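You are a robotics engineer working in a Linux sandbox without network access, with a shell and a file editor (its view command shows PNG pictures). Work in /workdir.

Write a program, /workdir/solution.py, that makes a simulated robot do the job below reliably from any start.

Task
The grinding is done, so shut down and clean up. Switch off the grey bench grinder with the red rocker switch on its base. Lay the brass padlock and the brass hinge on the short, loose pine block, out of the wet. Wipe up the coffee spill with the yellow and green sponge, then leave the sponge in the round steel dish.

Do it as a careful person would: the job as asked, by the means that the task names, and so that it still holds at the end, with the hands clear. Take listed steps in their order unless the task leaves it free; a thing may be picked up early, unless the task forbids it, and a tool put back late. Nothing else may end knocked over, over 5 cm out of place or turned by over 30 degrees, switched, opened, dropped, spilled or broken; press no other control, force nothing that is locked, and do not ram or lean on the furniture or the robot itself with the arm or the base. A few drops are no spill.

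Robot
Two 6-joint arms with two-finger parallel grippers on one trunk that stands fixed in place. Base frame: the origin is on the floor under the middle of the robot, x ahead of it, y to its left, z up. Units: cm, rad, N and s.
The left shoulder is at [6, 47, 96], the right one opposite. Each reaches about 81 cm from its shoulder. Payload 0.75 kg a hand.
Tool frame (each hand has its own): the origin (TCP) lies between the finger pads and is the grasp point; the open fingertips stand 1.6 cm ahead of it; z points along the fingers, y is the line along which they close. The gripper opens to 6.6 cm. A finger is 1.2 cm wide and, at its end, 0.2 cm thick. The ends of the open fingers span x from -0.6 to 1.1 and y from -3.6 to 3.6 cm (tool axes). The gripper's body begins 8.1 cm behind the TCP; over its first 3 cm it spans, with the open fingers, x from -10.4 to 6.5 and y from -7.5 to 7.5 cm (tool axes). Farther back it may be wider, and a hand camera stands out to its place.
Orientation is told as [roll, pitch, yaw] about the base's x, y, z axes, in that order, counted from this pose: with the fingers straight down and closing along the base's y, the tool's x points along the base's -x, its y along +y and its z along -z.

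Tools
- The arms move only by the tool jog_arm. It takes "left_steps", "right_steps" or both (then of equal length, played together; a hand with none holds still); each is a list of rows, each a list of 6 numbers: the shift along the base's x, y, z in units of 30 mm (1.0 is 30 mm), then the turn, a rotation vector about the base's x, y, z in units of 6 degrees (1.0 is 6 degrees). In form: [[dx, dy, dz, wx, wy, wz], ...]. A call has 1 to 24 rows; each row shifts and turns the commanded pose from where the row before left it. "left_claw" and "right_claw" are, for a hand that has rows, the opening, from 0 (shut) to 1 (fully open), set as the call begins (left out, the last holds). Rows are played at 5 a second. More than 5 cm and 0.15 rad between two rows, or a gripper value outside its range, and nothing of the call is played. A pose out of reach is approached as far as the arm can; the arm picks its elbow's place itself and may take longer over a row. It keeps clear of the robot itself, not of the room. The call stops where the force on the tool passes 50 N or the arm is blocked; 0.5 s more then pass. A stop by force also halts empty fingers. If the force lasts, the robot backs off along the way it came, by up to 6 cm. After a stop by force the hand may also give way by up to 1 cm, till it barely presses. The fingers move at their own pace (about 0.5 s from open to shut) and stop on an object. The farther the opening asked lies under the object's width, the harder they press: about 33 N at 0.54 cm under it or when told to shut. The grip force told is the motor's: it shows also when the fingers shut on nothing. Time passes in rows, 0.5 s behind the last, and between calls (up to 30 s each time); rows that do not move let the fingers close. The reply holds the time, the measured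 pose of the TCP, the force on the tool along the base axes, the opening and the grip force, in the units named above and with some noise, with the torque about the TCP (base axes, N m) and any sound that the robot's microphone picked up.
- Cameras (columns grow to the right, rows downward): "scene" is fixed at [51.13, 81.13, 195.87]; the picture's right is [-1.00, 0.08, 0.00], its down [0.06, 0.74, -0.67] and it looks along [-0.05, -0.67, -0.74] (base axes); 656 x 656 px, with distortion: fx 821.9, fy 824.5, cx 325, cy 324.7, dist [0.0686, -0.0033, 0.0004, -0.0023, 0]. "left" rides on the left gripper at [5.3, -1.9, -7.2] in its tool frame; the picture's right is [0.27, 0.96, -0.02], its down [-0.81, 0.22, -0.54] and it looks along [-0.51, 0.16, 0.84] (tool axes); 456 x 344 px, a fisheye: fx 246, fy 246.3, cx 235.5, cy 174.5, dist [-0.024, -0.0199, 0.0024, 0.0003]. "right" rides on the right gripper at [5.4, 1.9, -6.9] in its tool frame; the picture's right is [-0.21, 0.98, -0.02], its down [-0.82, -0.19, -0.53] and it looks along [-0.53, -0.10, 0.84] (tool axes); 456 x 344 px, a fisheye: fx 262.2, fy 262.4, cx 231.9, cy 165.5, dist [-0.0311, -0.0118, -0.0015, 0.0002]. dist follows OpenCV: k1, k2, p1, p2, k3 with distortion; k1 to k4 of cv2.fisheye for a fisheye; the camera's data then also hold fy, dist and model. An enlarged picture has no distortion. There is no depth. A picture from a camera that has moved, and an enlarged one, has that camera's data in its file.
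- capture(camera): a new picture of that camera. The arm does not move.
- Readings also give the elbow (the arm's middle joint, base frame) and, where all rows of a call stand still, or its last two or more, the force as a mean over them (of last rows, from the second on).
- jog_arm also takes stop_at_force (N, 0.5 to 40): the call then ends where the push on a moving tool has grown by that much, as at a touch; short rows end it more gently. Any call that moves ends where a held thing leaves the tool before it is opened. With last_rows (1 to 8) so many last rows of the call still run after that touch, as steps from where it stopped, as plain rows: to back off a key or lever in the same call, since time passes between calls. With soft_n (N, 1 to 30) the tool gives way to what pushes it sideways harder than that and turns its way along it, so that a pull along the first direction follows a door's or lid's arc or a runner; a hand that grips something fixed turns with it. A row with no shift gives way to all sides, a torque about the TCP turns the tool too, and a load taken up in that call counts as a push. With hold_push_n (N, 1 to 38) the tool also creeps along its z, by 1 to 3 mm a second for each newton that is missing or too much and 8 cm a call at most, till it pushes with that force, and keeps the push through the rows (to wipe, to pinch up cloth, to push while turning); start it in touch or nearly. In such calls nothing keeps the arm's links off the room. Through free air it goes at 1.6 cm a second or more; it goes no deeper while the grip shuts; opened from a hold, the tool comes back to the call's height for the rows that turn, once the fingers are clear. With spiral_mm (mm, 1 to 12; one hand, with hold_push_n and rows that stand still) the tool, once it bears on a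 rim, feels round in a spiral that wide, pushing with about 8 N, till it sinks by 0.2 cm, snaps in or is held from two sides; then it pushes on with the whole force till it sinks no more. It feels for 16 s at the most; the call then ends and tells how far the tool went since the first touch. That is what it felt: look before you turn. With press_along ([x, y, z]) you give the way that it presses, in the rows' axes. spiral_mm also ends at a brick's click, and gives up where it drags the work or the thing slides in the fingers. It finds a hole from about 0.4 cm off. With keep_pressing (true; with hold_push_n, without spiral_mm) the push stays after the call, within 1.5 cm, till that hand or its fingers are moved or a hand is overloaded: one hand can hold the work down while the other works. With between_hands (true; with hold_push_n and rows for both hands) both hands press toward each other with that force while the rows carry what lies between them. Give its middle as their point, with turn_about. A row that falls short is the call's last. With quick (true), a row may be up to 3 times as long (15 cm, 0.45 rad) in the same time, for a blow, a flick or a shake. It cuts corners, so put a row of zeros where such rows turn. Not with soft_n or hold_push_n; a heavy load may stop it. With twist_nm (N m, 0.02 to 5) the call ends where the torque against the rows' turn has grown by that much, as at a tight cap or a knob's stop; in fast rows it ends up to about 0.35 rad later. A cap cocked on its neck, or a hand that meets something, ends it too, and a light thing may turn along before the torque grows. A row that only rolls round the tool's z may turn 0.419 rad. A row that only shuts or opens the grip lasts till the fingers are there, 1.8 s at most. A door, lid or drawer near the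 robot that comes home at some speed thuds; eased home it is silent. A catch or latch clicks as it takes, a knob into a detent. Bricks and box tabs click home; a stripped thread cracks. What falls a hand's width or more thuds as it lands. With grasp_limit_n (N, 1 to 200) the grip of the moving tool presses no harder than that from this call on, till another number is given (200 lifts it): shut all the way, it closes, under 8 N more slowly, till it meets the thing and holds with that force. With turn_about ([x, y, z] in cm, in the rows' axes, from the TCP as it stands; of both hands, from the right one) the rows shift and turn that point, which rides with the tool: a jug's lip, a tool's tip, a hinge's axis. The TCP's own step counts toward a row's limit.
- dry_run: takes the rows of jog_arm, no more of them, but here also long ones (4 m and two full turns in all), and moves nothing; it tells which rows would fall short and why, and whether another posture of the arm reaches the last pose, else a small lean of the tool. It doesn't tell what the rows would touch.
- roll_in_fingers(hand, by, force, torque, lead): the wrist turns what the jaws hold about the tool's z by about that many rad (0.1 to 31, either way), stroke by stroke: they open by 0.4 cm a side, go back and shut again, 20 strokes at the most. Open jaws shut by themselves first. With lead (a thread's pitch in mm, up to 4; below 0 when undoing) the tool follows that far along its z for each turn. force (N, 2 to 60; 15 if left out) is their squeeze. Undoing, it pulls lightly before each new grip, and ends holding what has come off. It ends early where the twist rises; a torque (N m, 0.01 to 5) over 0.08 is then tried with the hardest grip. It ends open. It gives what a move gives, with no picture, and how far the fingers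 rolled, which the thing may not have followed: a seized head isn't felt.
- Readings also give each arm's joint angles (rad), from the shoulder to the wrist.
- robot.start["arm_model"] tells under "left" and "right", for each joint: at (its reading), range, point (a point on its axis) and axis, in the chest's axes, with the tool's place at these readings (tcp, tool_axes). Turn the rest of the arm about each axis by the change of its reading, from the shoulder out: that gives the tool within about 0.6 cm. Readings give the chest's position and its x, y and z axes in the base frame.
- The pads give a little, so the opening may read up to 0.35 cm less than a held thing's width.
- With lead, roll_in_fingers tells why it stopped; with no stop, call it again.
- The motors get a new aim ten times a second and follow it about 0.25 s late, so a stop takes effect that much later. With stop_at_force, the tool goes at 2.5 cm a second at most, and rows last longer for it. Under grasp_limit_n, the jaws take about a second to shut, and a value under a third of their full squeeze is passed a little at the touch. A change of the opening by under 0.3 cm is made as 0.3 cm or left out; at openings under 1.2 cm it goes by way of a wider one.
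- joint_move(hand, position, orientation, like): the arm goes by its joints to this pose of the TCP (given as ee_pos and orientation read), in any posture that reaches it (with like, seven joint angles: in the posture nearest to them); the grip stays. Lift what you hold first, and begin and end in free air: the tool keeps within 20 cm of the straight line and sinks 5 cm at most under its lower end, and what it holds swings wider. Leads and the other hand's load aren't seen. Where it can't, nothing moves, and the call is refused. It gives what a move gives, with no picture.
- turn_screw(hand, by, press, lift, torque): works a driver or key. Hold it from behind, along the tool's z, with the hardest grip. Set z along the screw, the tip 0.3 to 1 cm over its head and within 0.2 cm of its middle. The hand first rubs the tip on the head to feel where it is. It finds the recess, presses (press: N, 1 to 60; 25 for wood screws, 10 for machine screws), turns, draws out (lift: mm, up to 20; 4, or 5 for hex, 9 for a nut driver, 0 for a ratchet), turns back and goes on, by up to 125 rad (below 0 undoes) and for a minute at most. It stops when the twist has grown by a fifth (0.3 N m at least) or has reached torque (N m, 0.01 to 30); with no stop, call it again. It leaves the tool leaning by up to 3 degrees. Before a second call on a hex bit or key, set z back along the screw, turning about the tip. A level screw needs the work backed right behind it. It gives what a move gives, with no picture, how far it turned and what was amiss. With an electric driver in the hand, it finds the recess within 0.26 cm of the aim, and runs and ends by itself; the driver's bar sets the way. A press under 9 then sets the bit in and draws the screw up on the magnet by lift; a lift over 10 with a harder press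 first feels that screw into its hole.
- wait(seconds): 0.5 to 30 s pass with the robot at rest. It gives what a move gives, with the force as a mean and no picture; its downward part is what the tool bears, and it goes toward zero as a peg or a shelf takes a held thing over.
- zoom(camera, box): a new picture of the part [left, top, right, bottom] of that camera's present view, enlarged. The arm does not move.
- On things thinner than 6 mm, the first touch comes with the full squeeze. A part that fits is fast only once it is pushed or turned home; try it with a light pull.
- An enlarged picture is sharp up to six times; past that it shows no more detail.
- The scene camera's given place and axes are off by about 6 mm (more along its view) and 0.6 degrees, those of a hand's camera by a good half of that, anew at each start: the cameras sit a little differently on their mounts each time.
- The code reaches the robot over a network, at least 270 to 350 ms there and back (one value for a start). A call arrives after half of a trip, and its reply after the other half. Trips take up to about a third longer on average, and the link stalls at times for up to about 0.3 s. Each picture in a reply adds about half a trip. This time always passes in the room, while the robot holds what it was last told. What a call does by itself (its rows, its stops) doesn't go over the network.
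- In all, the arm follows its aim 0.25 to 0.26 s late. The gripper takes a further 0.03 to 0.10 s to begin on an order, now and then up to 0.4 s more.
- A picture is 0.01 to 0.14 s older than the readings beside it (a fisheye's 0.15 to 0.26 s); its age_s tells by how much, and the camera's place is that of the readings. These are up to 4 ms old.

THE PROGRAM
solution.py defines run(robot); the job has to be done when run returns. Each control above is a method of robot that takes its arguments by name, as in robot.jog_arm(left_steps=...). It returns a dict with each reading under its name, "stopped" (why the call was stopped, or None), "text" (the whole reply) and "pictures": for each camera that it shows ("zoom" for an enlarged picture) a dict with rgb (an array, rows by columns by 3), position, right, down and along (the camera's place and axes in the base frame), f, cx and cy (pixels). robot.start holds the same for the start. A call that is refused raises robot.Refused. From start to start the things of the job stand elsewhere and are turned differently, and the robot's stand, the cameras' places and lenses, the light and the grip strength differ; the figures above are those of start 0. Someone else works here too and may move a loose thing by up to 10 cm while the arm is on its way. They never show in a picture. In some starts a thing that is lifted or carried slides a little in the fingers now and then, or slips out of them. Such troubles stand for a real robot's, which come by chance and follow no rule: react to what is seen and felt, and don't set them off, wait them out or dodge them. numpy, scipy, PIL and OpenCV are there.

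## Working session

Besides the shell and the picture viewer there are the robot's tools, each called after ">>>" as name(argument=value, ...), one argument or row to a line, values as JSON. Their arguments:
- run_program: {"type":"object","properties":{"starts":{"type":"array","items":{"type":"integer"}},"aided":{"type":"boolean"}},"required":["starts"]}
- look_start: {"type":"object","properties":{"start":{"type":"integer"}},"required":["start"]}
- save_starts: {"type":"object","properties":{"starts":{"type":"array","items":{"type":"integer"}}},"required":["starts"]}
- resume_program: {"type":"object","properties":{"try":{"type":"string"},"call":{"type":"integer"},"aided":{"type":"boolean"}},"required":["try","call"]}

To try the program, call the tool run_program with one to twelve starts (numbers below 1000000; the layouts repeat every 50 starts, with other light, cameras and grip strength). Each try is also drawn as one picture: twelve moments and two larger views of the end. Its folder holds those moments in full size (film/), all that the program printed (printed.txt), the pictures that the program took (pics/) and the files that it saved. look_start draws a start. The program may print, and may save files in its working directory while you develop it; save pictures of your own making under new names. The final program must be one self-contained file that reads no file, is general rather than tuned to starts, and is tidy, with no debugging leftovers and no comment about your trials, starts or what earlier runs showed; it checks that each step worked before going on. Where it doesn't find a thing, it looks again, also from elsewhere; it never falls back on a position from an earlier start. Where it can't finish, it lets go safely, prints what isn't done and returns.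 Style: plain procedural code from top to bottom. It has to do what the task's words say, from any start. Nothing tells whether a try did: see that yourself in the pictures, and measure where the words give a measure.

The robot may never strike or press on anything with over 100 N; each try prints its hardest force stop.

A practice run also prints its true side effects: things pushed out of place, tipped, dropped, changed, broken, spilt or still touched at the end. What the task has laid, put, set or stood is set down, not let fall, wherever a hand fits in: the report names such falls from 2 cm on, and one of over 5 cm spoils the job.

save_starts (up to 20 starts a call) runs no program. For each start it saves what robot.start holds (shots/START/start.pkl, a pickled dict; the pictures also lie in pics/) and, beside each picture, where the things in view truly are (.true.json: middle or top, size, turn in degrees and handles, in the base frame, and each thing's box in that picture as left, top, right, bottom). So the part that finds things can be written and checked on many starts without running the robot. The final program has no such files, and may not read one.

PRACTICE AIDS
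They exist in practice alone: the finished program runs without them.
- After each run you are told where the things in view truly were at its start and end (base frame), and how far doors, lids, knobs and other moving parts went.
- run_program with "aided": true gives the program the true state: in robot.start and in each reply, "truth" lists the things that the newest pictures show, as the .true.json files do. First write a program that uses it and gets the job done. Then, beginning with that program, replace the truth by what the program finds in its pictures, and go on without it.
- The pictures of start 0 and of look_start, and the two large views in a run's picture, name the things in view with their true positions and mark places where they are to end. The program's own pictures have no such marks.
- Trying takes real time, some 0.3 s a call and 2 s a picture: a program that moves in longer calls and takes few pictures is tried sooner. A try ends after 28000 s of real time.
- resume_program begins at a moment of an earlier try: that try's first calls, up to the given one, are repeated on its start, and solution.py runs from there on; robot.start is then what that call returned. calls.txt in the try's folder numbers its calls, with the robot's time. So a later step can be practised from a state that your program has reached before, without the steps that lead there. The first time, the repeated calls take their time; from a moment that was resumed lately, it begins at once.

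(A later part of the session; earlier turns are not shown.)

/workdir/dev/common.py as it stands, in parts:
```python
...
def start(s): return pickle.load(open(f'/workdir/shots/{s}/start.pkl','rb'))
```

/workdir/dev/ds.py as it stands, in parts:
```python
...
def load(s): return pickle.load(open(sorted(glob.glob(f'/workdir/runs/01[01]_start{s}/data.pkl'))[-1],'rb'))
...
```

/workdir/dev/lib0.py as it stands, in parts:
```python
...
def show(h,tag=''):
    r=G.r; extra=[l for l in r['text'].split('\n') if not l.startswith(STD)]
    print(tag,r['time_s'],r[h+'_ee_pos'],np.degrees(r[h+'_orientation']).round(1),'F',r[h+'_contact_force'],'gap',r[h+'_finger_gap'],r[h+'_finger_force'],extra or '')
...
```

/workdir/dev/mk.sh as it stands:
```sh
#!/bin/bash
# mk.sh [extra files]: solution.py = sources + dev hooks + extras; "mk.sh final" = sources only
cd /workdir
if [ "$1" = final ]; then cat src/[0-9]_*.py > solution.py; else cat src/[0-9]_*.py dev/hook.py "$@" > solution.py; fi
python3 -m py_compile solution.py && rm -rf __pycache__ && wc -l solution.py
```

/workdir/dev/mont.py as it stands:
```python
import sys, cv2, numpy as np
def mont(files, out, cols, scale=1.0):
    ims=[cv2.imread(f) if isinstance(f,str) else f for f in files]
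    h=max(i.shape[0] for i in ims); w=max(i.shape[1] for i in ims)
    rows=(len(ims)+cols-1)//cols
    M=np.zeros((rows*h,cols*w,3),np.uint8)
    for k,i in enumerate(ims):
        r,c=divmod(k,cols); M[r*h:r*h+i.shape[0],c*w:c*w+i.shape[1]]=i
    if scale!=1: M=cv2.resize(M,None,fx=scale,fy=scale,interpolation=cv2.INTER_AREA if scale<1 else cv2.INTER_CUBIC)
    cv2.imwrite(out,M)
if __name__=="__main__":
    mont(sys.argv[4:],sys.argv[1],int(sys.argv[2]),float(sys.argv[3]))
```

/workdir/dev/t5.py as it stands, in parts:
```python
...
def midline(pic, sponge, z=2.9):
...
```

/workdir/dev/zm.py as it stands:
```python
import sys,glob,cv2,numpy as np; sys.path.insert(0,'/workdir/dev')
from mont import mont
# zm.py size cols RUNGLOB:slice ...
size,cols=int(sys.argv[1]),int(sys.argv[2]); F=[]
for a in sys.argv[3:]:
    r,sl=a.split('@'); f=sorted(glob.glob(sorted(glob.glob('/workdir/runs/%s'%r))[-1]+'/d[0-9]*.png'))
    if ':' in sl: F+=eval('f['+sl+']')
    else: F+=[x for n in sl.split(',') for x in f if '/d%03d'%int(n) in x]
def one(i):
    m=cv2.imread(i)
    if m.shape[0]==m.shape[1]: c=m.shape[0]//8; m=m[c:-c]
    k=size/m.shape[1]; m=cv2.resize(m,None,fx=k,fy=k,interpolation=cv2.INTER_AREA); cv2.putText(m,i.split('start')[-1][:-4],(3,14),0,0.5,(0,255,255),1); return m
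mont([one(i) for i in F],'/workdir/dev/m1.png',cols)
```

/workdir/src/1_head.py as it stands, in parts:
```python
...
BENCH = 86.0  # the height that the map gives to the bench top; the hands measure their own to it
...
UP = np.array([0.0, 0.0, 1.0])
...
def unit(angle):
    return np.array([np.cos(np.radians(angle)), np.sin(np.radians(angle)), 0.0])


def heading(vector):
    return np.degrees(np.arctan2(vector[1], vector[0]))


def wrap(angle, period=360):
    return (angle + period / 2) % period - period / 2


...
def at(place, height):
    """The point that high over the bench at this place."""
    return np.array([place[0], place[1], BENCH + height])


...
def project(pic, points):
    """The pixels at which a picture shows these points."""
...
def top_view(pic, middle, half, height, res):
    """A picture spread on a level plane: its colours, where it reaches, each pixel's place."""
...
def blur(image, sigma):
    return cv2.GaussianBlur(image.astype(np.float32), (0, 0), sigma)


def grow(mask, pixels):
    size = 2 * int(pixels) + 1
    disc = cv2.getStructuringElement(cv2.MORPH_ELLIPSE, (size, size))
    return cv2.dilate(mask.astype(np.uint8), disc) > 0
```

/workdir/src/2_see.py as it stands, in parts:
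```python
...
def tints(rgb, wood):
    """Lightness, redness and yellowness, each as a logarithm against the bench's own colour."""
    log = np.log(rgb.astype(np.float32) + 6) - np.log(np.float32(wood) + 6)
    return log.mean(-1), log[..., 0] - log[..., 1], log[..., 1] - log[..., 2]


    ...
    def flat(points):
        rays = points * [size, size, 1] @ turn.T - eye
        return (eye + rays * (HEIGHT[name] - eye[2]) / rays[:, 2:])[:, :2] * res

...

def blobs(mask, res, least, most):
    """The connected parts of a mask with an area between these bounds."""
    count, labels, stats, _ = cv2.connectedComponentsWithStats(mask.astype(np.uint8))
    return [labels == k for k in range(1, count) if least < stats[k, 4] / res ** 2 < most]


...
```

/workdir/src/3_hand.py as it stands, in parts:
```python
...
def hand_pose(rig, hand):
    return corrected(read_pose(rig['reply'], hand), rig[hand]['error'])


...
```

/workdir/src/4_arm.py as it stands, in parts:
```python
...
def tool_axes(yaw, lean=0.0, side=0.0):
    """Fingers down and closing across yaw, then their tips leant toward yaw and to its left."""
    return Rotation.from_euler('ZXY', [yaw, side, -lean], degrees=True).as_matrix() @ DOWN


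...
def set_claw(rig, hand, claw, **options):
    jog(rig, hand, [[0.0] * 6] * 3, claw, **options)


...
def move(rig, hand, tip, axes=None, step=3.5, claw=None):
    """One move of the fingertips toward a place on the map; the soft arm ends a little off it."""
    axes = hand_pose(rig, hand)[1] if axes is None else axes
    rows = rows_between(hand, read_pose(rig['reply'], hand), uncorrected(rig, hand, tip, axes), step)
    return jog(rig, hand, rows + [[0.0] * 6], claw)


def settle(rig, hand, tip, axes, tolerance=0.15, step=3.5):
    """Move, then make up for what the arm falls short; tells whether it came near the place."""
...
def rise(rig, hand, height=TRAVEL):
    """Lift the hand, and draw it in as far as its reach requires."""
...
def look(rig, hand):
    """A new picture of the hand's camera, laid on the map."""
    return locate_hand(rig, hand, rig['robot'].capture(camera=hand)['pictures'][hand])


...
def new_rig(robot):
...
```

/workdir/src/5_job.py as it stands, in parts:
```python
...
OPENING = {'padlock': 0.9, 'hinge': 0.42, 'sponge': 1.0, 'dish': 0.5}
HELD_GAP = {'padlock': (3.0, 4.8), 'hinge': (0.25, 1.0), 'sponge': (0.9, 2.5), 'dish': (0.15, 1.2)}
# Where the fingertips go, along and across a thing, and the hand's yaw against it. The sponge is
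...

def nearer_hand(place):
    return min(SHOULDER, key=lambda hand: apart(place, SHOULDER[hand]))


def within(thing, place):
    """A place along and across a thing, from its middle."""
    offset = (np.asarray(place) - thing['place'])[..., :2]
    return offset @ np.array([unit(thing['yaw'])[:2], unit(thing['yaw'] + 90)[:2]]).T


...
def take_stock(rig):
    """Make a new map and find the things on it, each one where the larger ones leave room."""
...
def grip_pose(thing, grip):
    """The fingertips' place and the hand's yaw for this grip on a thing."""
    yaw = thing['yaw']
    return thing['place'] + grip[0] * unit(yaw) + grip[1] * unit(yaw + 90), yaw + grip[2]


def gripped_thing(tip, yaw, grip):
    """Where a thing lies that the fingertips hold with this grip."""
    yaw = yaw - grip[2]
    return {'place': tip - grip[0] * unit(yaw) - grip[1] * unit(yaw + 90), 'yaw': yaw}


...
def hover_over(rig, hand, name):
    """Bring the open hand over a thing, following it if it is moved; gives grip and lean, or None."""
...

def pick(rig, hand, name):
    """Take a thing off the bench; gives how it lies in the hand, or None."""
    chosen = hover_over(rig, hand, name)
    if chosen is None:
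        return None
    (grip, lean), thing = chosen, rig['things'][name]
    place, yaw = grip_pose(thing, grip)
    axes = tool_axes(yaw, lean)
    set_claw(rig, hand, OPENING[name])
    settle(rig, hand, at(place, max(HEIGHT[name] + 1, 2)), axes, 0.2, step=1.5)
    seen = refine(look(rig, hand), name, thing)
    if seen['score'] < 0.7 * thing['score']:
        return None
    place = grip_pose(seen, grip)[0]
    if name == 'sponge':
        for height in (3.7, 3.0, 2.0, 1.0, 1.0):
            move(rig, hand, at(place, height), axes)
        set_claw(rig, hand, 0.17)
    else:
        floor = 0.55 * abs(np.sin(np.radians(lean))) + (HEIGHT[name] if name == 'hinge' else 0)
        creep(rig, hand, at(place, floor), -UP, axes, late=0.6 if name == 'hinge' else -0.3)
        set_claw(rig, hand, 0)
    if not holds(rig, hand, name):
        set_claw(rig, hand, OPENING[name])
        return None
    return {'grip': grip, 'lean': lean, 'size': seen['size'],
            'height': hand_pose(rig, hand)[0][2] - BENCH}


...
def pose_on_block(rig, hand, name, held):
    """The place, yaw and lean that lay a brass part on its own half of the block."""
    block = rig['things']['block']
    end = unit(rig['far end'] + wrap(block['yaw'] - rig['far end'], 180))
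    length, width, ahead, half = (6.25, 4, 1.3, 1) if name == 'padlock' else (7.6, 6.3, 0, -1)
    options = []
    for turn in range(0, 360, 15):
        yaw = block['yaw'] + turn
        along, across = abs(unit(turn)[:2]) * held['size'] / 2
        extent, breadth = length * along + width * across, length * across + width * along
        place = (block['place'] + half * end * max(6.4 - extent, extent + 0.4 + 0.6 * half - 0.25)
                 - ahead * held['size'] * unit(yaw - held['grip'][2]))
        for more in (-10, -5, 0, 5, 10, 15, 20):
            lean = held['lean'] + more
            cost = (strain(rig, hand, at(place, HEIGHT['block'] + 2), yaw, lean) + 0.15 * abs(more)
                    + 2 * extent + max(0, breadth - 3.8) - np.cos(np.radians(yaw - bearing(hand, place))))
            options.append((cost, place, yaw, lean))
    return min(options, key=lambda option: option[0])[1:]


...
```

View /workdir/dev/m1.png

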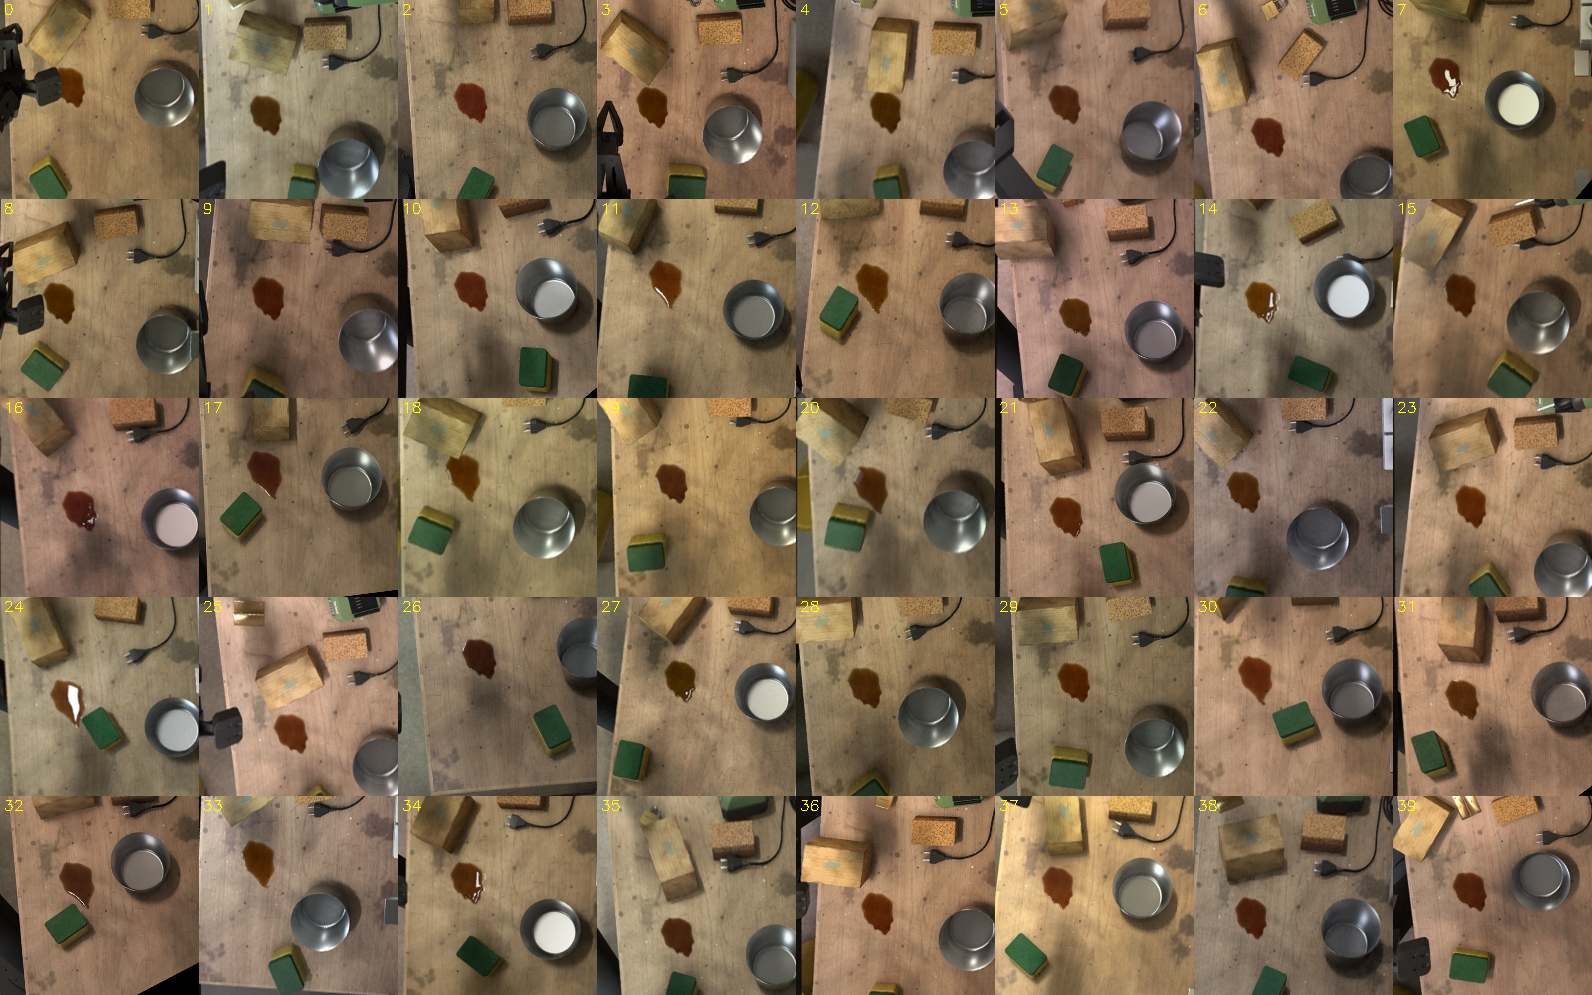

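```bash
cd /workdir && python3 - <<'E'
import re
p='src/2_see.py'; s=open(p).read()
s=s.replace('''def blobs(''','''def midline(pic, sponge):
    """The sponge with its place and yaw fitted finely to the long edges of its green top."""
    along, across = np.linspace(-3.2, 2.4, 25), np.arange(2.5, 3.9, 0.02)
    forward, left = unit(sponge['yaw']), unit(sponge['yaw'] + 90)
    middle = at(sponge['place'], 3.05) + along[:, None, None] * forward
    edges = []
    for side in (1, -1):
        pixels = project(pic, middle + side * across[:, None] * left).astype(np.float32)
        red = cv2.remap(np.float32(pic['rgb'][..., 0]), pixels, None, cv2.INTER_LINEAR)
        slopes = np.gradient(np.sqrt(blur(red, 1.5)), axis=1)
        edges += [(x, side, side * across[slope.argmax()]) for x, slope in zip(along, slopes)
                  if slope.max() >= 0.3 * slopes.max()]
    x, side, y = np.array(edges).T
    shift, turn, _ = least_squares(lambda p: p[0] + p[1] * x + p[2] * side - y, [0, 0, 3.2],
                                   loss='soft_l1', f_scale=0.02).x
    return dict(sponge, place=sponge['place'] + shift * left, yaw=sponge['yaw'] + np.degrees(turn))


def blobs(''')
open(p,'w').write(s)
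p='src/5_job.py'; s=open(p).read()
a=s.index("HELD_GAP ="); b=s.index("def nearer_hand")
s=s[:a]+'''HELD_GAP = {'padlock': (3.0, 4.8), 'hinge': (0.25, 1.0), 'sponge': (3.2, 4.6), 'dish': (0.15, 1.2)}
# Where the fingertips go along a thing, and the hand's yaw against it.
GRIPS = {'padlock': [(0, 0), (0, 180)], 'hinge': [(0, 0), (0, 180)],
         'sponge': [(-1.2, 0), (1.2, 180)]}


'''+s[b:]
s=s.replace('''    yaw = thing['yaw']
    return thing['place'] + grip[0] * unit(yaw) + grip[1] * unit(yaw + 90), yaw + grip[2]
''','''    return thing['place'] + grip[0] * unit(thing['yaw']), thing['yaw'] + grip[1]
''')
s=s.replace('''    yaw = yaw - grip[2]
    return {'place': tip - grip[0] * unit(yaw) - grip[1] * unit(yaw + 90), 'yaw': yaw}
''','''    return {'place': tip - grip[0] * unit(yaw - grip[1]), 'yaw': yaw - grip[1]}
''')
s=s.replace("held['grip'][2]","held['grip'][1]")
s=s.replace('''def pick(''','''def straddle(rig, hand, sponge, grip):
    """Lower the open fingers round the sponge, which leaves them under a millimetre of play."""
    drift = 0.2
    for _ in range(25):
        sponge = midline(look(rig, hand), sponge)
        place, yaw = grip_pose(sponge, grip)
        tip, axes = hand_pose(rig, hand)
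        miss, clearance = (place - tip) @ unit(yaw + 90), tip[2] - BENCH - 3.6
        drift = (drift + miss) / 2
        if clearance < 0 or (clearance < 0.5 and abs(drift) < 0.02 and abs(miss) < 0.04):
            break
        roll = Rotation.from_euler('z', 0.6 * wrap(heading(axes[:, 1]) - 90 - yaw), degrees=True)
        move(rig, hand, tip + 0.7 * miss * unit(yaw + 90) - (0.05 + 0.22 * clearance) * UP,
             axes @ roll.as_matrix())
    for height in (2.3, 1.3):
        move(rig, hand, at(hand_pose(rig, hand)[0], height), step=0.8)
        look(rig, hand)  # DEBUG
        if rig['reply'][hand + '_finger_force'] > 0.35:
            return False
    return True


def pick(''')
open(p,'w').write(s)
E
cat > dev/x5.py <<'E'
def run(robot):
    rig=new_rig(robot); take_stock(rig); h=nearer_hand(rig['things']['dish']['place'])
    T=lambda:[round(t['top_z']-z0,1) for t in robot.capture(camera=h)['truth'] if t['name']=='sponge']
    z0=[t['top_z'] for t in robot.start['truth'] if t['name']=='sponge'][0]
    for k in range(6):
        ch=hover_over(rig,h,'sponge')
        if ch is None: print('lost'); break
        sp=rig['things']['sponge']; place,yaw=grip_pose(sp,ch[0]); A=tool_axes(yaw,ch[1]); n0=_n[0]
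        settle(rig,h,at(place,7),A,.4); ok=straddle(rig,h,sp,ch[0]); f=rig['reply'][h+'_finger_force']; z=hand_pose(rig,h)[0][2]-BENCH; f1=None
        if ok: set_claw(rig,h,.55); f1=rig['reply'][h+'_finger_force']; set_claw(rig,h,1)
        p=hand_pose(rig,h)[0]; o=[]
        for back,zz in((1,2.3),(2.4,3.2),(4,4.2),(6,5.2)):
            move(rig,h,at(p-back*unit(yaw),max(zz,z)),A,step=1); o+=T()
        print(n0,_n[0],ok,f,'z%.1f'%z,f1,o); rise(rig,h)
        if o[-1]>2.5: break
E
dev/mk.sh dev/x5.py
```

```text
1161 solution.py
```

>>> run_program(
  starts=[37,29,21,28],
  aided=true,
)

```text
start 37: the program ran to its end; ended at 324 s after 260 calls; force stops 0; side effects: sponge is still touched; picture: runs/022_start37/film.png
truly, at the start (base frame, cm): bench grinder switch middle [76.7, -30.9, 88.5], turned to 7.0 degrees (shut -7.0, open 7.0); padlock middle [42.5, 34.8, 86.4], turned 33.0 degrees; pine block middle [41.2, 3.3, 87.9], turned 96.0 degrees; hinge middle [29.6, 29.8, 86.1], turned 85.0 degrees; sponge middle [32.3, -31.4, 87.3]; steel parts dish middle [61.5, -15.2, 87.9], turned 43.0 degrees; bench charger plug middle [57.7, 1.7, 86.4], turned -113.0 degrees; sanding block middle [58.6, 7.7, 87.2], turned -6.0 degrees; thick screw middle [51.5, 30.8, 86.0], turned 56.0 degrees; bench battery charger middle [63.5, 18.7, 88.2], turned -88.0 degrees
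truly, at the end (base frame, cm): bench grinder switch middle [76.7, -30.9, 88.5], turned to 7.0 degrees (shut -7.0, open 7.0); padlock middle [42.5, 34.8, 86.4], turned 33.0 degrees; pine block middle [41.2, 3.3, 87.9], turned 96.0 degrees; hinge middle [29.6, 29.8, 86.1], turned 85.0 degrees; sponge middle [15.7, -18.6, 93.1]; steel parts dish middle [61.5, -15.2, 87.9], turned 43.0 degrees; right workbench drawer middle [52.7, -14.7, 71.7], slid to 0.0 (shut 0.0, open 51.5)
truly, parts that move: bench grinder switch turns from -7 (shut) to 7 (open) degrees: 7 at the start, 7 to 7 on the way, 7 at the end; right workbench drawer slides from 0 (shut) to 515 (open) mm: 0 at the start, 0 to 0 on the way, 0 at the end
3 18 True 0.0 z1.2 8.0 [0.1, 0.0, 0.0, 0.0]
20 36 True 0.0 z1.3 7.7 [0.2, 0.0, 0.8, 1.9]
39 51 True 0.1 z1.3 8.0 [0.2, 0.0, 0.0, 0.0]
54 65 True 0.0 z1.3 7.6 [0.0, 0.0, 0.8, 1.9]
68 78 True 0.0 z0.7 1.0 [0.5, 0.5, 0.5, 0.5]
81 93 True 0.1 z1.5 3.3 [-0.7, 0.9, 2.6, 3.6]

start 29: the program ran to its end; ended at 232 s after 178 calls; force stops 0; side effects: sponge on the floor; sponge was dropped, not set down; sponge was laid on the spill, not wiped over it; picture: runs/022_start29/film.png
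truly, at the start (base frame, cm): bench grinder switch middle [84.5, -24.6, 88.6], turned to 7.0 degrees (shut -7.0, open 7.0); padlock middle [46.8, 19.7, 86.6], turned 172.0 degrees; pine block middle [39.0, 7.1, 88.0], turned 5.0 degrees; hinge middle [34.3, 30.3, 86.2], turned -148.0 degrees; sponge middle [44.3, -32.6, 87.5]; steel parts dish middle [66.2, -24.0, 88.1], turned -109.0 degrees; sanding block middle [59.8, 10.6, 87.3], turned 14.0 degrees; thick screw middle [50.4, 32.6, 86.2], turned 1.0 degrees; steel plate middle [39.0, 42.8, 86.2], turned -121.0 degrees; bench charger plug middle [64.4, 0.4, 86.5], turned -85.0 degrees; thick screw middle [52.2, 37.9, 86.2], turned -4.0 degrees; bench battery charger middle [64.5, 22.7, 88.3], turned -80.0 degrees; measuring jug middle [72.5, -66.6, 97.1], turned -75.0 degrees
truly, at the end (base frame, cm): bench grinder switch middle [84.5, -24.6, 88.6], turned to 7.0 degrees (shut -7.0, open 7.0); padlock middle [46.8, 19.7, 86.6], turned 172.0 degrees; pine block middle [39.0, 7.1, 88.0], turned 5.0 degrees; hinge middle [34.3, 30.3, 86.2], turned -148.0 degrees; sponge middle [1.0, -41.7, 1.5]; steel parts dish middle [66.2, -24.0, 88.1], turned -109.0 degrees; steel plate middle [39.0, 42.8, 86.2], turned -121.0 degrees
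truly, parts that move: bench grinder switch turns from -7 (shut) to 7 (open) degrees: 7 at the start, 7 to 7 on the way, 7 at the end; right workbench drawer slides from 0 (shut) to 515 (open) mm: 0 at the start, 0 to 0 on the way, 0 at the end
STOP in run t57 r [ 42.44 -30.34   1.23] r40.1 ylS [-7.5 20.8  0.5] W36.0 F [-1. -1. -0.] gap 3.58 8.4 ['stopped in row 2 (right hand): the held thing left the tool; the commanded pose is now the measured one']
3 14 True 0.1 z1.2 8.4 [0.0, 0.0, 0.9, 1.7]
STOP in run t115 r [ 37.47 -31.58   1.29] r35.0 ylS [-1.6 20.9 -0.2] W31.1 F [4. 1. 2.] gap 3.74 7.0 ['stopped in row 3 (right hand): the held thing left the tool; the commanded pose is now the measured one']
17 32 True 0.1 z1.3 7.0 [0.0, 0.0, 1.1, 2.0]
STOP in run t167 r [ 32.52 -33.02   1.12] r30.0 ylS [ 2.6 20.3  0.5] W25.9 F [-1. -2. -2.] gap 3.62 8.3 ['stopped in row 3 (right hand): the held thing left the tool; the commanded pose is now the measured one']
35 47 True 0.2 z1.2 8.3 [0.0, 0.0, 0.0, 0.0]
STOP in run t217 r [ 32.38 -33.31   1.21] r29.7 ylS [ 3.8 20.2  0.8] W25.9 F [-2. -1. -2.] gap 3.58 7.9 ['stopped in row 3 (right hand): the held thing left the tool; the commanded pose is now the measured one']
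49 62 True 0.1 z1.2 7.9 [0.0, 0.1, 0.9, 2.0]
lost

start 21: the program ran to its end; ended at 181 s after 138 calls; force stops 0; side effects: sponge was laid on the spill, not wiped over it; picture: runs/022_start21/film.png
truly, at the start (base frame, cm): bench grinder switch middle [81.3, -31.4, 88.4], turned to 7.0 degrees (shut -7.0, open 7.0); padlock middle [41.9, 20.6, 86.3], turned -162.0 degrees; pine block middle [40.7, 0.2, 87.8], turned -77.0 degrees; hinge middle [33.4, 12.0, 85.9], turned -110.0 degrees; sponge middle [56.2, -31.8, 87.2]; steel parts dish middle [64.0, -15.2, 87.8], turned 170.0 degrees; sanding block middle [57.9, 4.2, 87.1], turned 2.0 degrees; thick screw middle [51.0, 26.2, 85.9], turned 41.0 degrees; bench battery charger middle [61.1, 15.8, 88.1], turned -80.0 degrees; thick screw middle [57.0, 26.1, 85.9], turned 41.0 degrees; bench charger plug middle [60.5, -3.7, 86.3], turned -88.0 degrees; driver chuck middle [60.6, 29.9, 104.6], turned to 0.0 degrees (shut 0.0, open 360.0); thick screw middle [51.3, 37.3, 85.9], turned -35.0 degrees; driver trigger middle [67.4, 28.9, 100.2], slid to -0.0 (shut 0.0, open 0.7); cordless driver middle [69.6, 28.6, 98.5], turned 82.0 degrees; steel plate middle [34.1, 46.1, 86.0], turned -58.0 degrees
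truly, at the end (base frame, cm): bench grinder switch middle [81.3, -31.4, 88.4], turned to 7.0 degrees (shut -7.0, open 7.0); padlock middle [41.9, 20.6, 86.3], turned -162.0 degrees; pine block middle [40.7, 0.2, 87.8], turned -77.0 degrees; hinge middle [33.4, 12.0, 85.9], turned -110.0 degrees; sponge middle [59.9, -45.7, 87.2]; steel parts dish middle [64.0, -15.2, 87.8], turned 170.0 degrees; bench grinder wheels middle [88.8, -31.1, 98.1], turned to 3220866.4 degrees (shut 0.0, open 180.0); steel plate middle [34.1, 46.1, 86.0], turned -58.0 degrees; bench charger plug middle [60.5, -3.7, 86.3], turned -88.0 degrees
truly, parts that move: bench grinder switch turns from -7 (shut) to 7 (open) degrees: 7 at the start, 7 to 7 on the way, 7 at the end; driver chuck turns from 0 (shut) to 360 (open) degrees: 0 at the start, 0 to 0 on the way, 0 at the end; driver trigger slides from 0 (shut) to 7 (open) mm: -0 at the start, -0 to -0 on the way, -0 at the end; bench grinder wheels turns from 0 (shut) to 180 (open) degrees: 502724 at the start, 502724 to 3.22087e+06 on the way, 3.22087e+06 at the end
STOP in run t60 r [ 57.15 -33.21   2.27] r53.0 ylS [100.3  20.9  -2.6] W52.6 F [ 3. -0.  2.] gap 3.57 5.3 ['stopped in row 2 (right hand): the held thing left the tool; the commanded pose is now the measured one']
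3 16 True 0.1 z2.2 5.3 [0.5, 0.4, 0.9, 0.0]
19 31 False 0.8 z1.6 None [2.1, 3.0, 0.4, 0.0]
STOP in run t169 r [ 59.91 -41.45   1.86] r54.2 ylS [97.1 19.6 -2.6] W54.2 F [-12.  -0.  -1.] gap 3.57 7.3 ['stopped in row 1 (right hand): the held thing left the tool; the commanded pose is now the measured one']
34 49 True 0.1 z2.0 7.3 [0.0, 0.3, 1.4, 3.1]

start 28: the program ran to its end; ended at 304 s after 256 calls; force stops 0; side effects: sponge was laid on the spill, not wiped over it; picture: runs/022_start28/film.png
truly, at the start (base frame, cm): bench grinder switch middle [81.8, 25.9, 89.7], turned to 7.0 degrees (shut -7.0, open 7.0); padlock middle [45.3, 75.7, 87.7], turned 128.0 degrees; pine block middle [32.2, 56.5, 89.1], turned -175.0 degrees; hinge middle [28.4, 65.7, 87.3], turned -82.0 degrees; sponge middle [43.2, 11.0, 88.6]; steel parts dish middle [58.4, 33.1, 89.2], turned -179.0 degrees; measuring jug middle [74.9, -20.6, 98.2], turned -46.0 degrees
truly, at the end (base frame, cm): bench grinder switch middle [81.8, 25.9, 89.7], turned to 7.0 degrees (shut -7.0, open 7.0); padlock middle [45.3, 75.7, 87.7], turned 128.0 degrees; pine block middle [32.2, 56.5, 89.1], turned -175.0 degrees; hinge middle [28.4, 65.7, 87.3], turned -82.0 degrees; sponge middle [38.6, 8.0, 88.6]; steel parts dish middle [58.4, 33.1, 89.2], turned -179.0 degrees
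truly, parts that move: bench grinder switch turns from -7 (shut) to 7 (open) degrees: 7 at the start, 7 to 7 on the way, 7 at the end
3 17 True 0.0 z1.2 8.4 [0.0, 0.0, 0.0, 0.0]
19 34 True 0.0 z1.2 8.5 [0.0, 0.0, 0.0, 0.0]
36 48 True 0.0 z1.5 7.6 [0.1, 0.0, 0.0, 0.0]
50 62 False 0.7 z2.7 None [1.4, 2.1, 2.0, 0.0]
65 80 False 0.5 z1.4 None [0.0, 0.0, 0.0, 0.0]
82 93 False 0.6 z1.2 None [0.0, 0.0, 0.0, 0.0]
```

```bash
cd /workdir
cat > dev/t7.py <<'E'
from ds import *
import re
def row(run,n):
    L=[l for l in open(f'{run}/log.txt') if l.startswith('LOOK %d '%n)][0]
    g=re.findall(r'\[([^\]]*)\]',L); tip=np.array(g[2].split(),float); y=np.array(g[3].split(),float)
    return pickle.load(open(f'{run}/d{n:03d}.pkl','rb')),tip,y,L.split('gap')[1].split()[:2],L.split()[2]
def tail(run,n1,k=3):
    o=''
    for n in range(n1-k+1,n1+1):
        pic,tip,y,g,loc=row(run,n); sp={'place':at(tip+1.2*unit(y[0]),0),'yaw':y[0]}; sp=midline(pic,midline(pic,sp))
        o+=' | z%.2f m%+.2f yw%+.1f sd%+.1f%s'%(tip[2],(sp['place']-tip)[:2]@unit(sp['yaw']+90)[:2],sp['yaw']-y[0],y[2],loc[0])
    return o+' gap %s'%g[0]
if __name__=='__main__':
  for s in (37,29,21,28):
    run=f'/workdir/runs/022_start{s}'
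    for l in open(run+'/printed.txt'):
        w=l.split()
        if w and w[0].isdigit():
            n=int(w[1]); 
            while row(run,n)[1][2]<3.2: n-=1
            print(s,n,w[2],w[5],tail(run,n))
E
cd dev && python3 t7.py; cd ..; python3 dev/zm.py 320 5 '022_start28@61,62,78,79,80' '022_start21@14,15,16,29,30'
```

```text
37 16 True 8.0  | z3.89 m+0.07 yw-0.2 sd+1.5T | z3.83 m+0.05 yw-0.2 sd+1.4T | z3.60 m+0.02 yw-0.1 sd+1.6T gap 6.59
37 34 True 7.7  | z3.70 m+0.03 yw+0.1 sd+0.7T | z3.70 m+0.03 yw+0.2 sd+0.7T | z3.59 m+0.01 yw-0.1 sd+0.7T gap 6.59
37 49 True 8.0  | z4.35 m+0.02 yw+0.1 sd+2.2T | z4.06 m-0.02 yw+0.2 sd+2.2T | z3.88 m-0.00 yw+0.3 sd+2.2T gap 6.55
37 63 True 7.6  | z4.50 m+0.04 yw+0.0 sd+0.7T | z4.20 m-0.02 yw+0.1 sd+0.7T | z3.95 m-0.00 yw+0.0 sd+0.6T gap 6.59
37 76 True 1.0  | z4.51 m+0.08 yw+0.4 sd-1.3T | z4.31 m+0.00 yw+0.5 sd-1.3T | z4.09 m+0.07 yw+0.3 sd-1.4T gap 6.59
37 91 True 3.3  | z3.87 m+0.01 yw-0.9 sd-0.5T | z3.87 m+0.20 yw+0.2 sd-0.4T | z3.49 m+0.11 yw+0.4 sd-0.2T gap 6.59
29 12 True 8.4  | z4.46 m+0.13 yw+0.2 sd+0.9T | z4.27 m-0.01 yw+0.4 sd+0.9T | z3.98 m-0.00 yw+0.1 sd+0.3T gap 6.59
29 30 True 7.0  | z3.74 m+0.11 yw+0.3 sd-0.2T | z3.66 m+0.00 yw-0.0 sd-0.0T | z3.55 m-0.03 yw-0.1 sd-0.1T gap 6.59
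29 45 True 8.3  | z4.07 m+0.05 yw+0.1 sd+0.6T | z4.00 m+0.01 yw+0.1 sd+0.6T | z3.85 m-0.01 yw+0.1 sd+0.7T gap 6.59
29 60 True 7.9  | z4.04 m-0.05 yw+0.0 sd+0.4T | z3.83 m-0.02 yw+0.0 sd+0.6T | z3.77 m+0.01 yw+0.1 sd+0.6T gap 6.59
21 14 True 5.3  | z4.32 m+0.04 yw-0.2 sd-0.9T | z4.26 m+0.05 yw-0.0 sd-1.0T | z3.90 m-0.00 yw+0.1 sd-0.9T gap 6.61
21 29 False None  | z4.23 m-0.01 yw+0.1 sd-0.1T | z4.11 m-0.02 yw+0.1 sd-0.3T | z3.94 m-0.01 yw-0.1 sd-0.2T gap 6.57
21 47 True 7.3  | z4.12 m+0.02 yw-0.2 sd-1.3T | z3.97 m+0.04 yw+0.0 sd-1.2T | z3.89 m-0.02 yw+0.0 sd-1.2T gap 6.57
28 15 True 8.4  | z3.66 m-0.11 yw-0.5 sd+0.2T | z3.65 m-0.13 yw-0.6 sd+0.1T | z3.50 m-0.03 yw-0.0 sd+0.2T gap 6.6
28 32 True 8.5  | z3.77 m-0.04 yw+0.1 sd+0.5T | z3.68 m-0.02 yw+0.3 sd+0.5T | z3.52 m+0.00 yw+0.2 sd+0.7T gap 6.6
28 46 True 7.6  | z3.98 m+0.05 yw+0.1 sd-0.0T | z3.72 m-0.04 yw+0.1 sd+0.1T | z3.69 m-0.03 yw+0.3 sd+0.1T gap 6.6
28 61 False None  | z4.07 m+0.10 yw+0.3 sd-0.3T | z3.78 m+0.05 yw+0.5 sd-0.2T | z3.48 m-0.03 yw+0.6 sd-0.3T gap 6.55
28 78 False None  | z3.71 m-0.05 yw+0.2 sd+0.3T | z3.64 m-0.05 yw+0.2 sd+0.3T | z3.42 m-0.10 yw+3.0 sd-0.1T gap 6.55
28 91 False None  | z4.53 m+0.04 yw+0.1 sd+0.2T | z4.21 m-0.01 yw+0.1 sd+0.1T | z4.02 m+0.01 yw+0.2 sd+0.1T gap 6.55
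```

View /workdir/dev/m1.png

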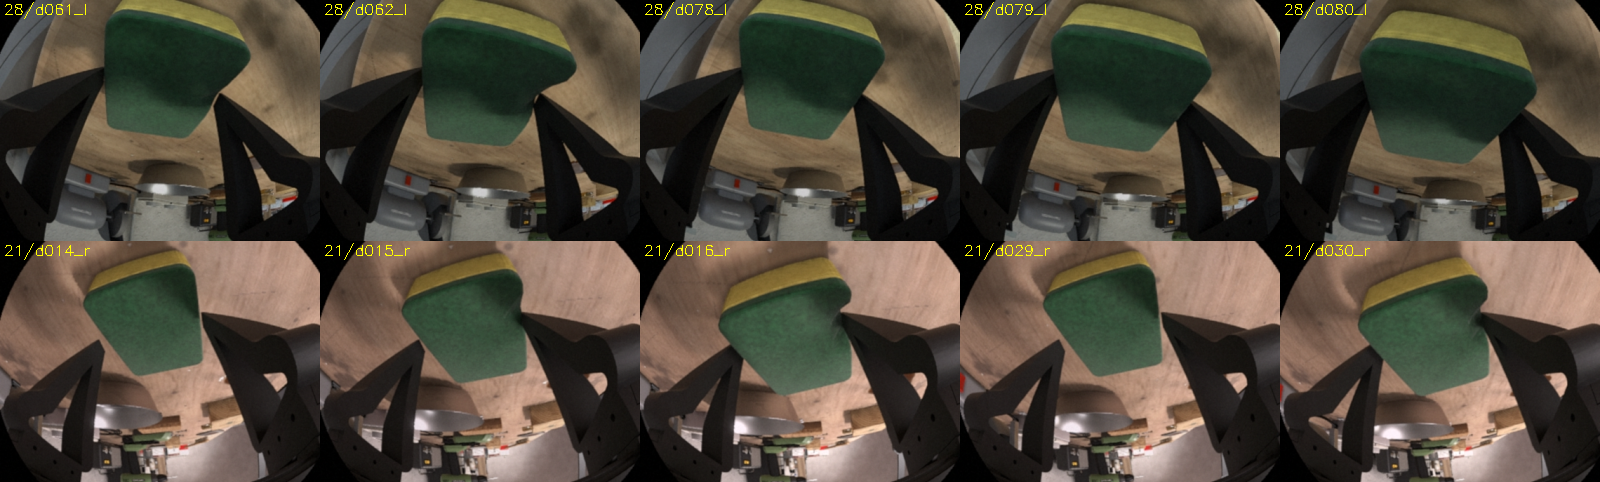

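```bash
cd /workdir/dev && cat > t8.py <<'E'
from t7 import *
ims=[]
for s in (37,29,21,28):
    run=f'/workdir/runs/022_start{s}'
    for l in open(run+'/printed.txt'):
        w=l.split()
        if w and w[0].isdigit():
            n=int(w[1]); 
            while row(run,n)[1][2]<3.2: n-=1
            pic,tip,y,g,loc=row(run,n+1); f,lf=unit(y[0]),unit(y[0]+90)
            X,Y=np.mgrid[-4.5:5:.05,-5:5:.05]; P=at(tip,3.05)+X[...,None]*f+Y[...,None]*lf
            im=cv2.remap(pic['rgb'],project(pic,P).astype(np.float32),None,1)[...,::-1].copy(); im=(255*(im/255)**.6).astype(np.uint8)
            for e in(-3.2,3.2): im[::4,int((e+5)/.05)]=(0,0,255)
            cv2.putText(im,f'{s}/{n+1} {w[5]} z{tip[2]:.1f} f{g[1]}',(2,12),0,.42,(0,255,255),1); ims.append(im)
mont(ims,'/workdir/dev/m1.png',7)
E
python3 t8.py
```

```text
(no output)
```

View /workdir/dev/m1.png

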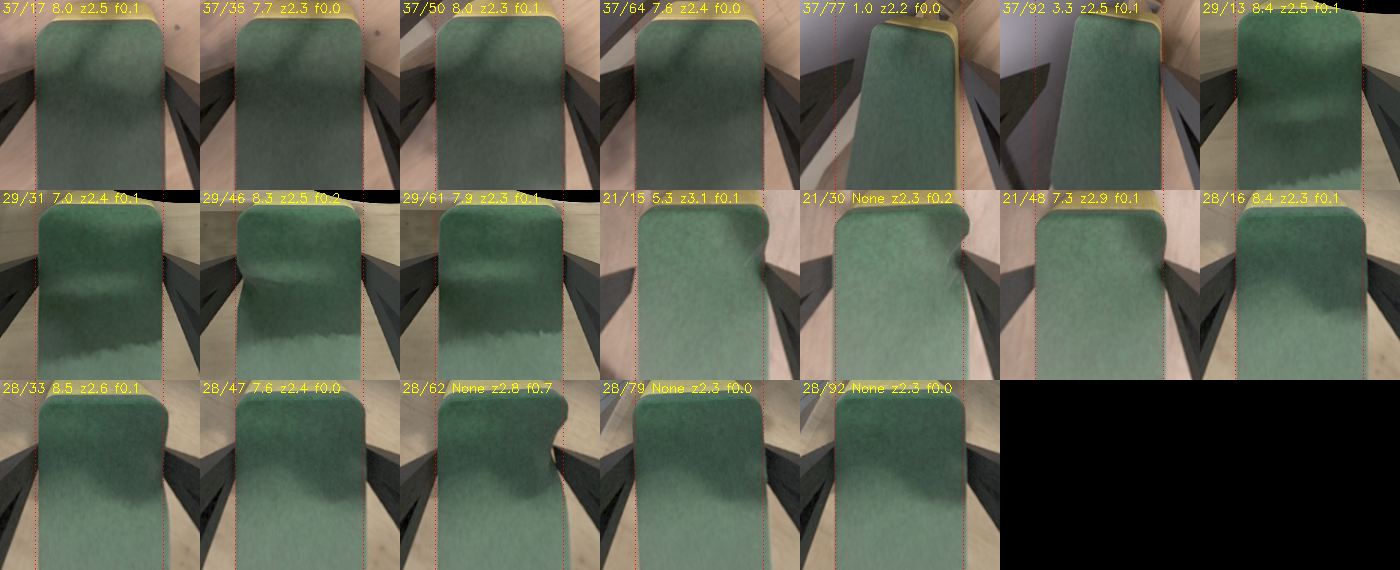

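```bash
cd /workdir && for s in 37 29 21 28; do echo $s $(grep -B1 "hover_over .* ->" runs/022_start$s/log.txt | grep spot | sed 's/.*pla=//; s/ 86. *]/]/; s/siz.*//; s/  */ /g'); done; grep -A8 "LOOK 14 " runs/022_start21/log.txt | grep -v LOOK| cut -c1-140;  grep -A4 "LOOK 47 " runs/022_start21/log.txt | grep -v LOOK| cut -c1-140; grep -A4 "LOOK 91 " runs/022_start28/log.txt | grep -v LOOK| cut -c1-140; python3 dev/zm.py 320 5 '022_start28@34,80,93' '022_start21@31,49' '022_start29@47,15,16' '022_start37@37,38'
```

```text
37 [ 32.6 -30.3 ] yaw=137.30 [ 31.9 -29.8 ] yaw=134.00 [ 27.2 -26.8 ] yaw=137.30 [ 25.6 -25.4 ] yaw=134.00 [ 19.9 -21. ] yaw=118.70 [ 19.3 -22.9 ] yaw=107.30
29 [ 43.2 -30.5 ] yaw=172.70 [ 38.1 -31.5 ] yaw=177.30 [ 33.2 -33. ] yaw=182.70 [ 33.2 -32.9 ] yaw=182.70 [ 33.1 -37.6 ] yaw=181.30
21 [ 56.8 -32.4 ] yaw=100.00 [ 57.9 -35.4 ] yaw=98.70 [ 59.6 -40.2 ] yaw=97.30
28 [42.9 8.2] yaw=37.30 [42.8 8.1] yaw=36.00 [42.8 8. ] yaw=36.00 [42.2 7.8] yaw=36.00 [38.9 5.3] yaw=34.00 [38.6 5.2] yaw=35.30
  straddle[3] t54 r [ 57.07 -33.4    3.1 ] r52.9 ylS [100.3  20.   -1.8] W53.0 F [10.  2.  4.] gap 6.61 0.1 
  straddle[4] t57 r [ 57.1  -33.35   2.17] r52.9 ylS [100.4  20.   -2.6] W52.5 F [3. 1. 8.] gap 6.61 0.1 
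  run[3] t60 r [ 57.15 -33.21   2.27] r53.0 ylS [100.3  20.9  -2.6] W52.6 F [ 3. -0.  2.] gap 3.57 5.3 ['stopped in row 2 (right hand): the 
  run[3] t62 r [ 57.12 -33.31   2.23] r52.9 ylS [100.2  20.5  -2.5] W52.5 F [-4. -2. -0.] gap 6.61 0.1 
  run[2] t63 r [ 57.21 -34.01   3.01] r52.8 ylS [100.4  20.3  -0.7] W53.4 F [-22.  -2.  -1.] gap 6.57 0.2 
  run[3] t65 r [ 57.53 -35.74   3.11] r52.7 ylS [99.9 19.9 -0.1] W53.7 F [-24.  -2.  -2.] gap 6.57 0.1 
  straddle[3] t164 r [ 59.77 -41.45   2.95] r54.1 ylS [97.  19.7 -1.9] W54.7 F [12. -1.  4.] gap 6.57 0.1 
  straddle[4] t166 r [ 59.84 -41.42   1.95] r54.1 ylS [97.1 19.6 -2.6] W54.3 F [ 4. -1.  6.] gap 6.57 0.1 
  straddle[4] t291 l [37.83  4.74  2.31] r52.9 ylS [34.6 20.   0.1] W52.4 F [ 2. -3.  5.] gap 6.55 0.0 
  straddle[3] t293 l [37.73  4.81  1.27] r52.8 ylS [34.5 19.9 -0. ] W52.0 F [ 2. -3.  6.] gap 6.55 0.6 
```

View /workdir/dev/m1.png

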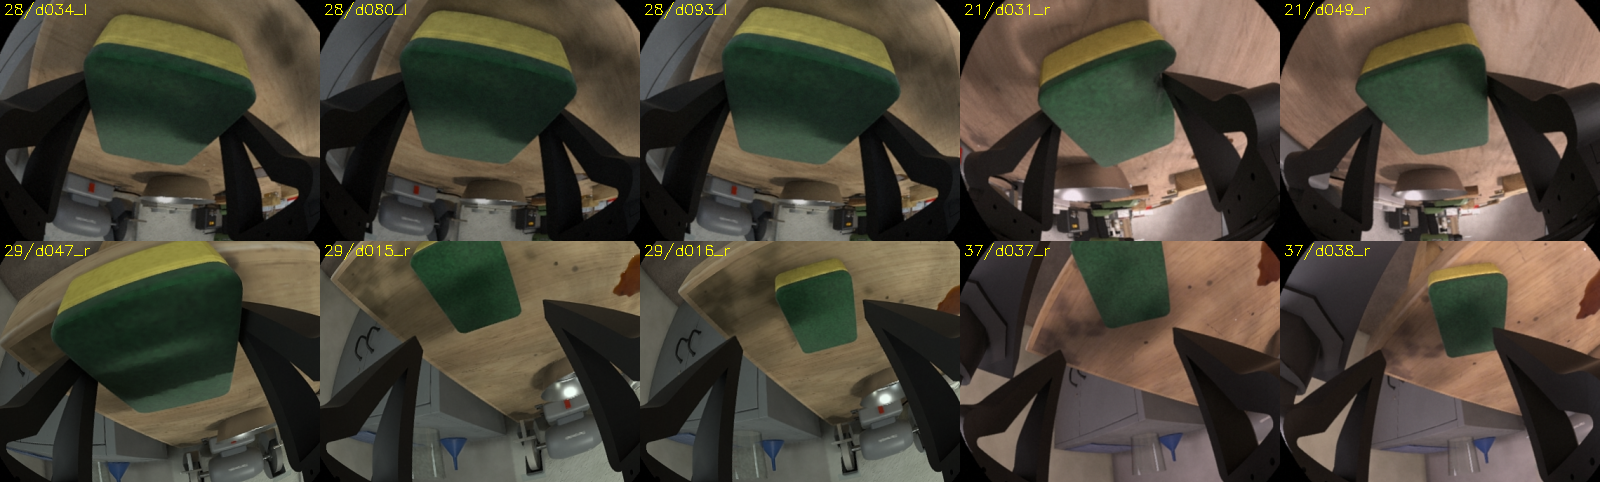

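```bash
cd /workdir/dev && cat > t8.py <<'E'
from t7 import *
ims=[]
def dents(pic, sponge, show=None):
    res = 20
    rgb, shown, places = top_view(dict(pic), sponge['place'], 6.5, 3.05, res)
    _, red, _ = tints(blur(rgb, 1.5), pic['wood'])
    along, across = np.moveaxis(within(sponge, places), -1, 0)
    level = np.median(red[(abs(along + 1.2) < 1) & (abs(across) < 2.5)])
    neutral = np.log(pic['wood'][1] / pic['wood'][0])
    green = (red < neutral + 0.35 * (level - neutral)) & (abs(along) < 4) & (abs(across) < 4.5)
    green = grow(~grow(~green, 3), 3)
    hull = np.zeros(green.shape, np.uint8)
    cv2.fillConvexPoly(hull, cv2.convexHull(cv2.findNonZero(np.uint8(green))), 1)
    depth = cv2.distanceTransform(hull, cv2.DIST_L2, 5) * ~green / res
    im=(255*(rgb[...,::-1]/255)**.6).astype(np.uint8); im[depth>0]=(0,0,255); show.append(cv2.resize(im,(170,170)))
    return [float(depth[side * across > 0].max()) for side in (1, -1)]
def one(run,n,tag,off=1.2):
    pic,tip,y,g,loc=row(run,n); d=dents(pic,{'place':at(tip+off*unit(y[0]),0),'yaw':y[0]},ims)
    cv2.putText(ims[-1],f'{run[-2:]}/{n} {tag} z{tip[2]:.1f}',(2,12),0,.42,(0,255,255),1); cv2.putText(ims[-1],'%.2f %.2f'%tuple(d),(2,165),0,.45,(255,255,255),1)
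for s in (37,29,21,28):
    run=f'/workdir/runs/022_start{s}'
    for l in open(run+'/printed.txt'):
        w=l.split()
        if w and w[0].isdigit(): one(run,int(w[1]),w[5])
for s,ns in ((37,(7,12)),(29,(7,12,22)),(10,(7,12,17))):
    for n in ns: one(f'/workdir/runs/018_start{s}',n,'',0)
mont(ims,'/workdir/dev/m1.png',9)
E
python3 t8.py
```

```text
(no output)
```

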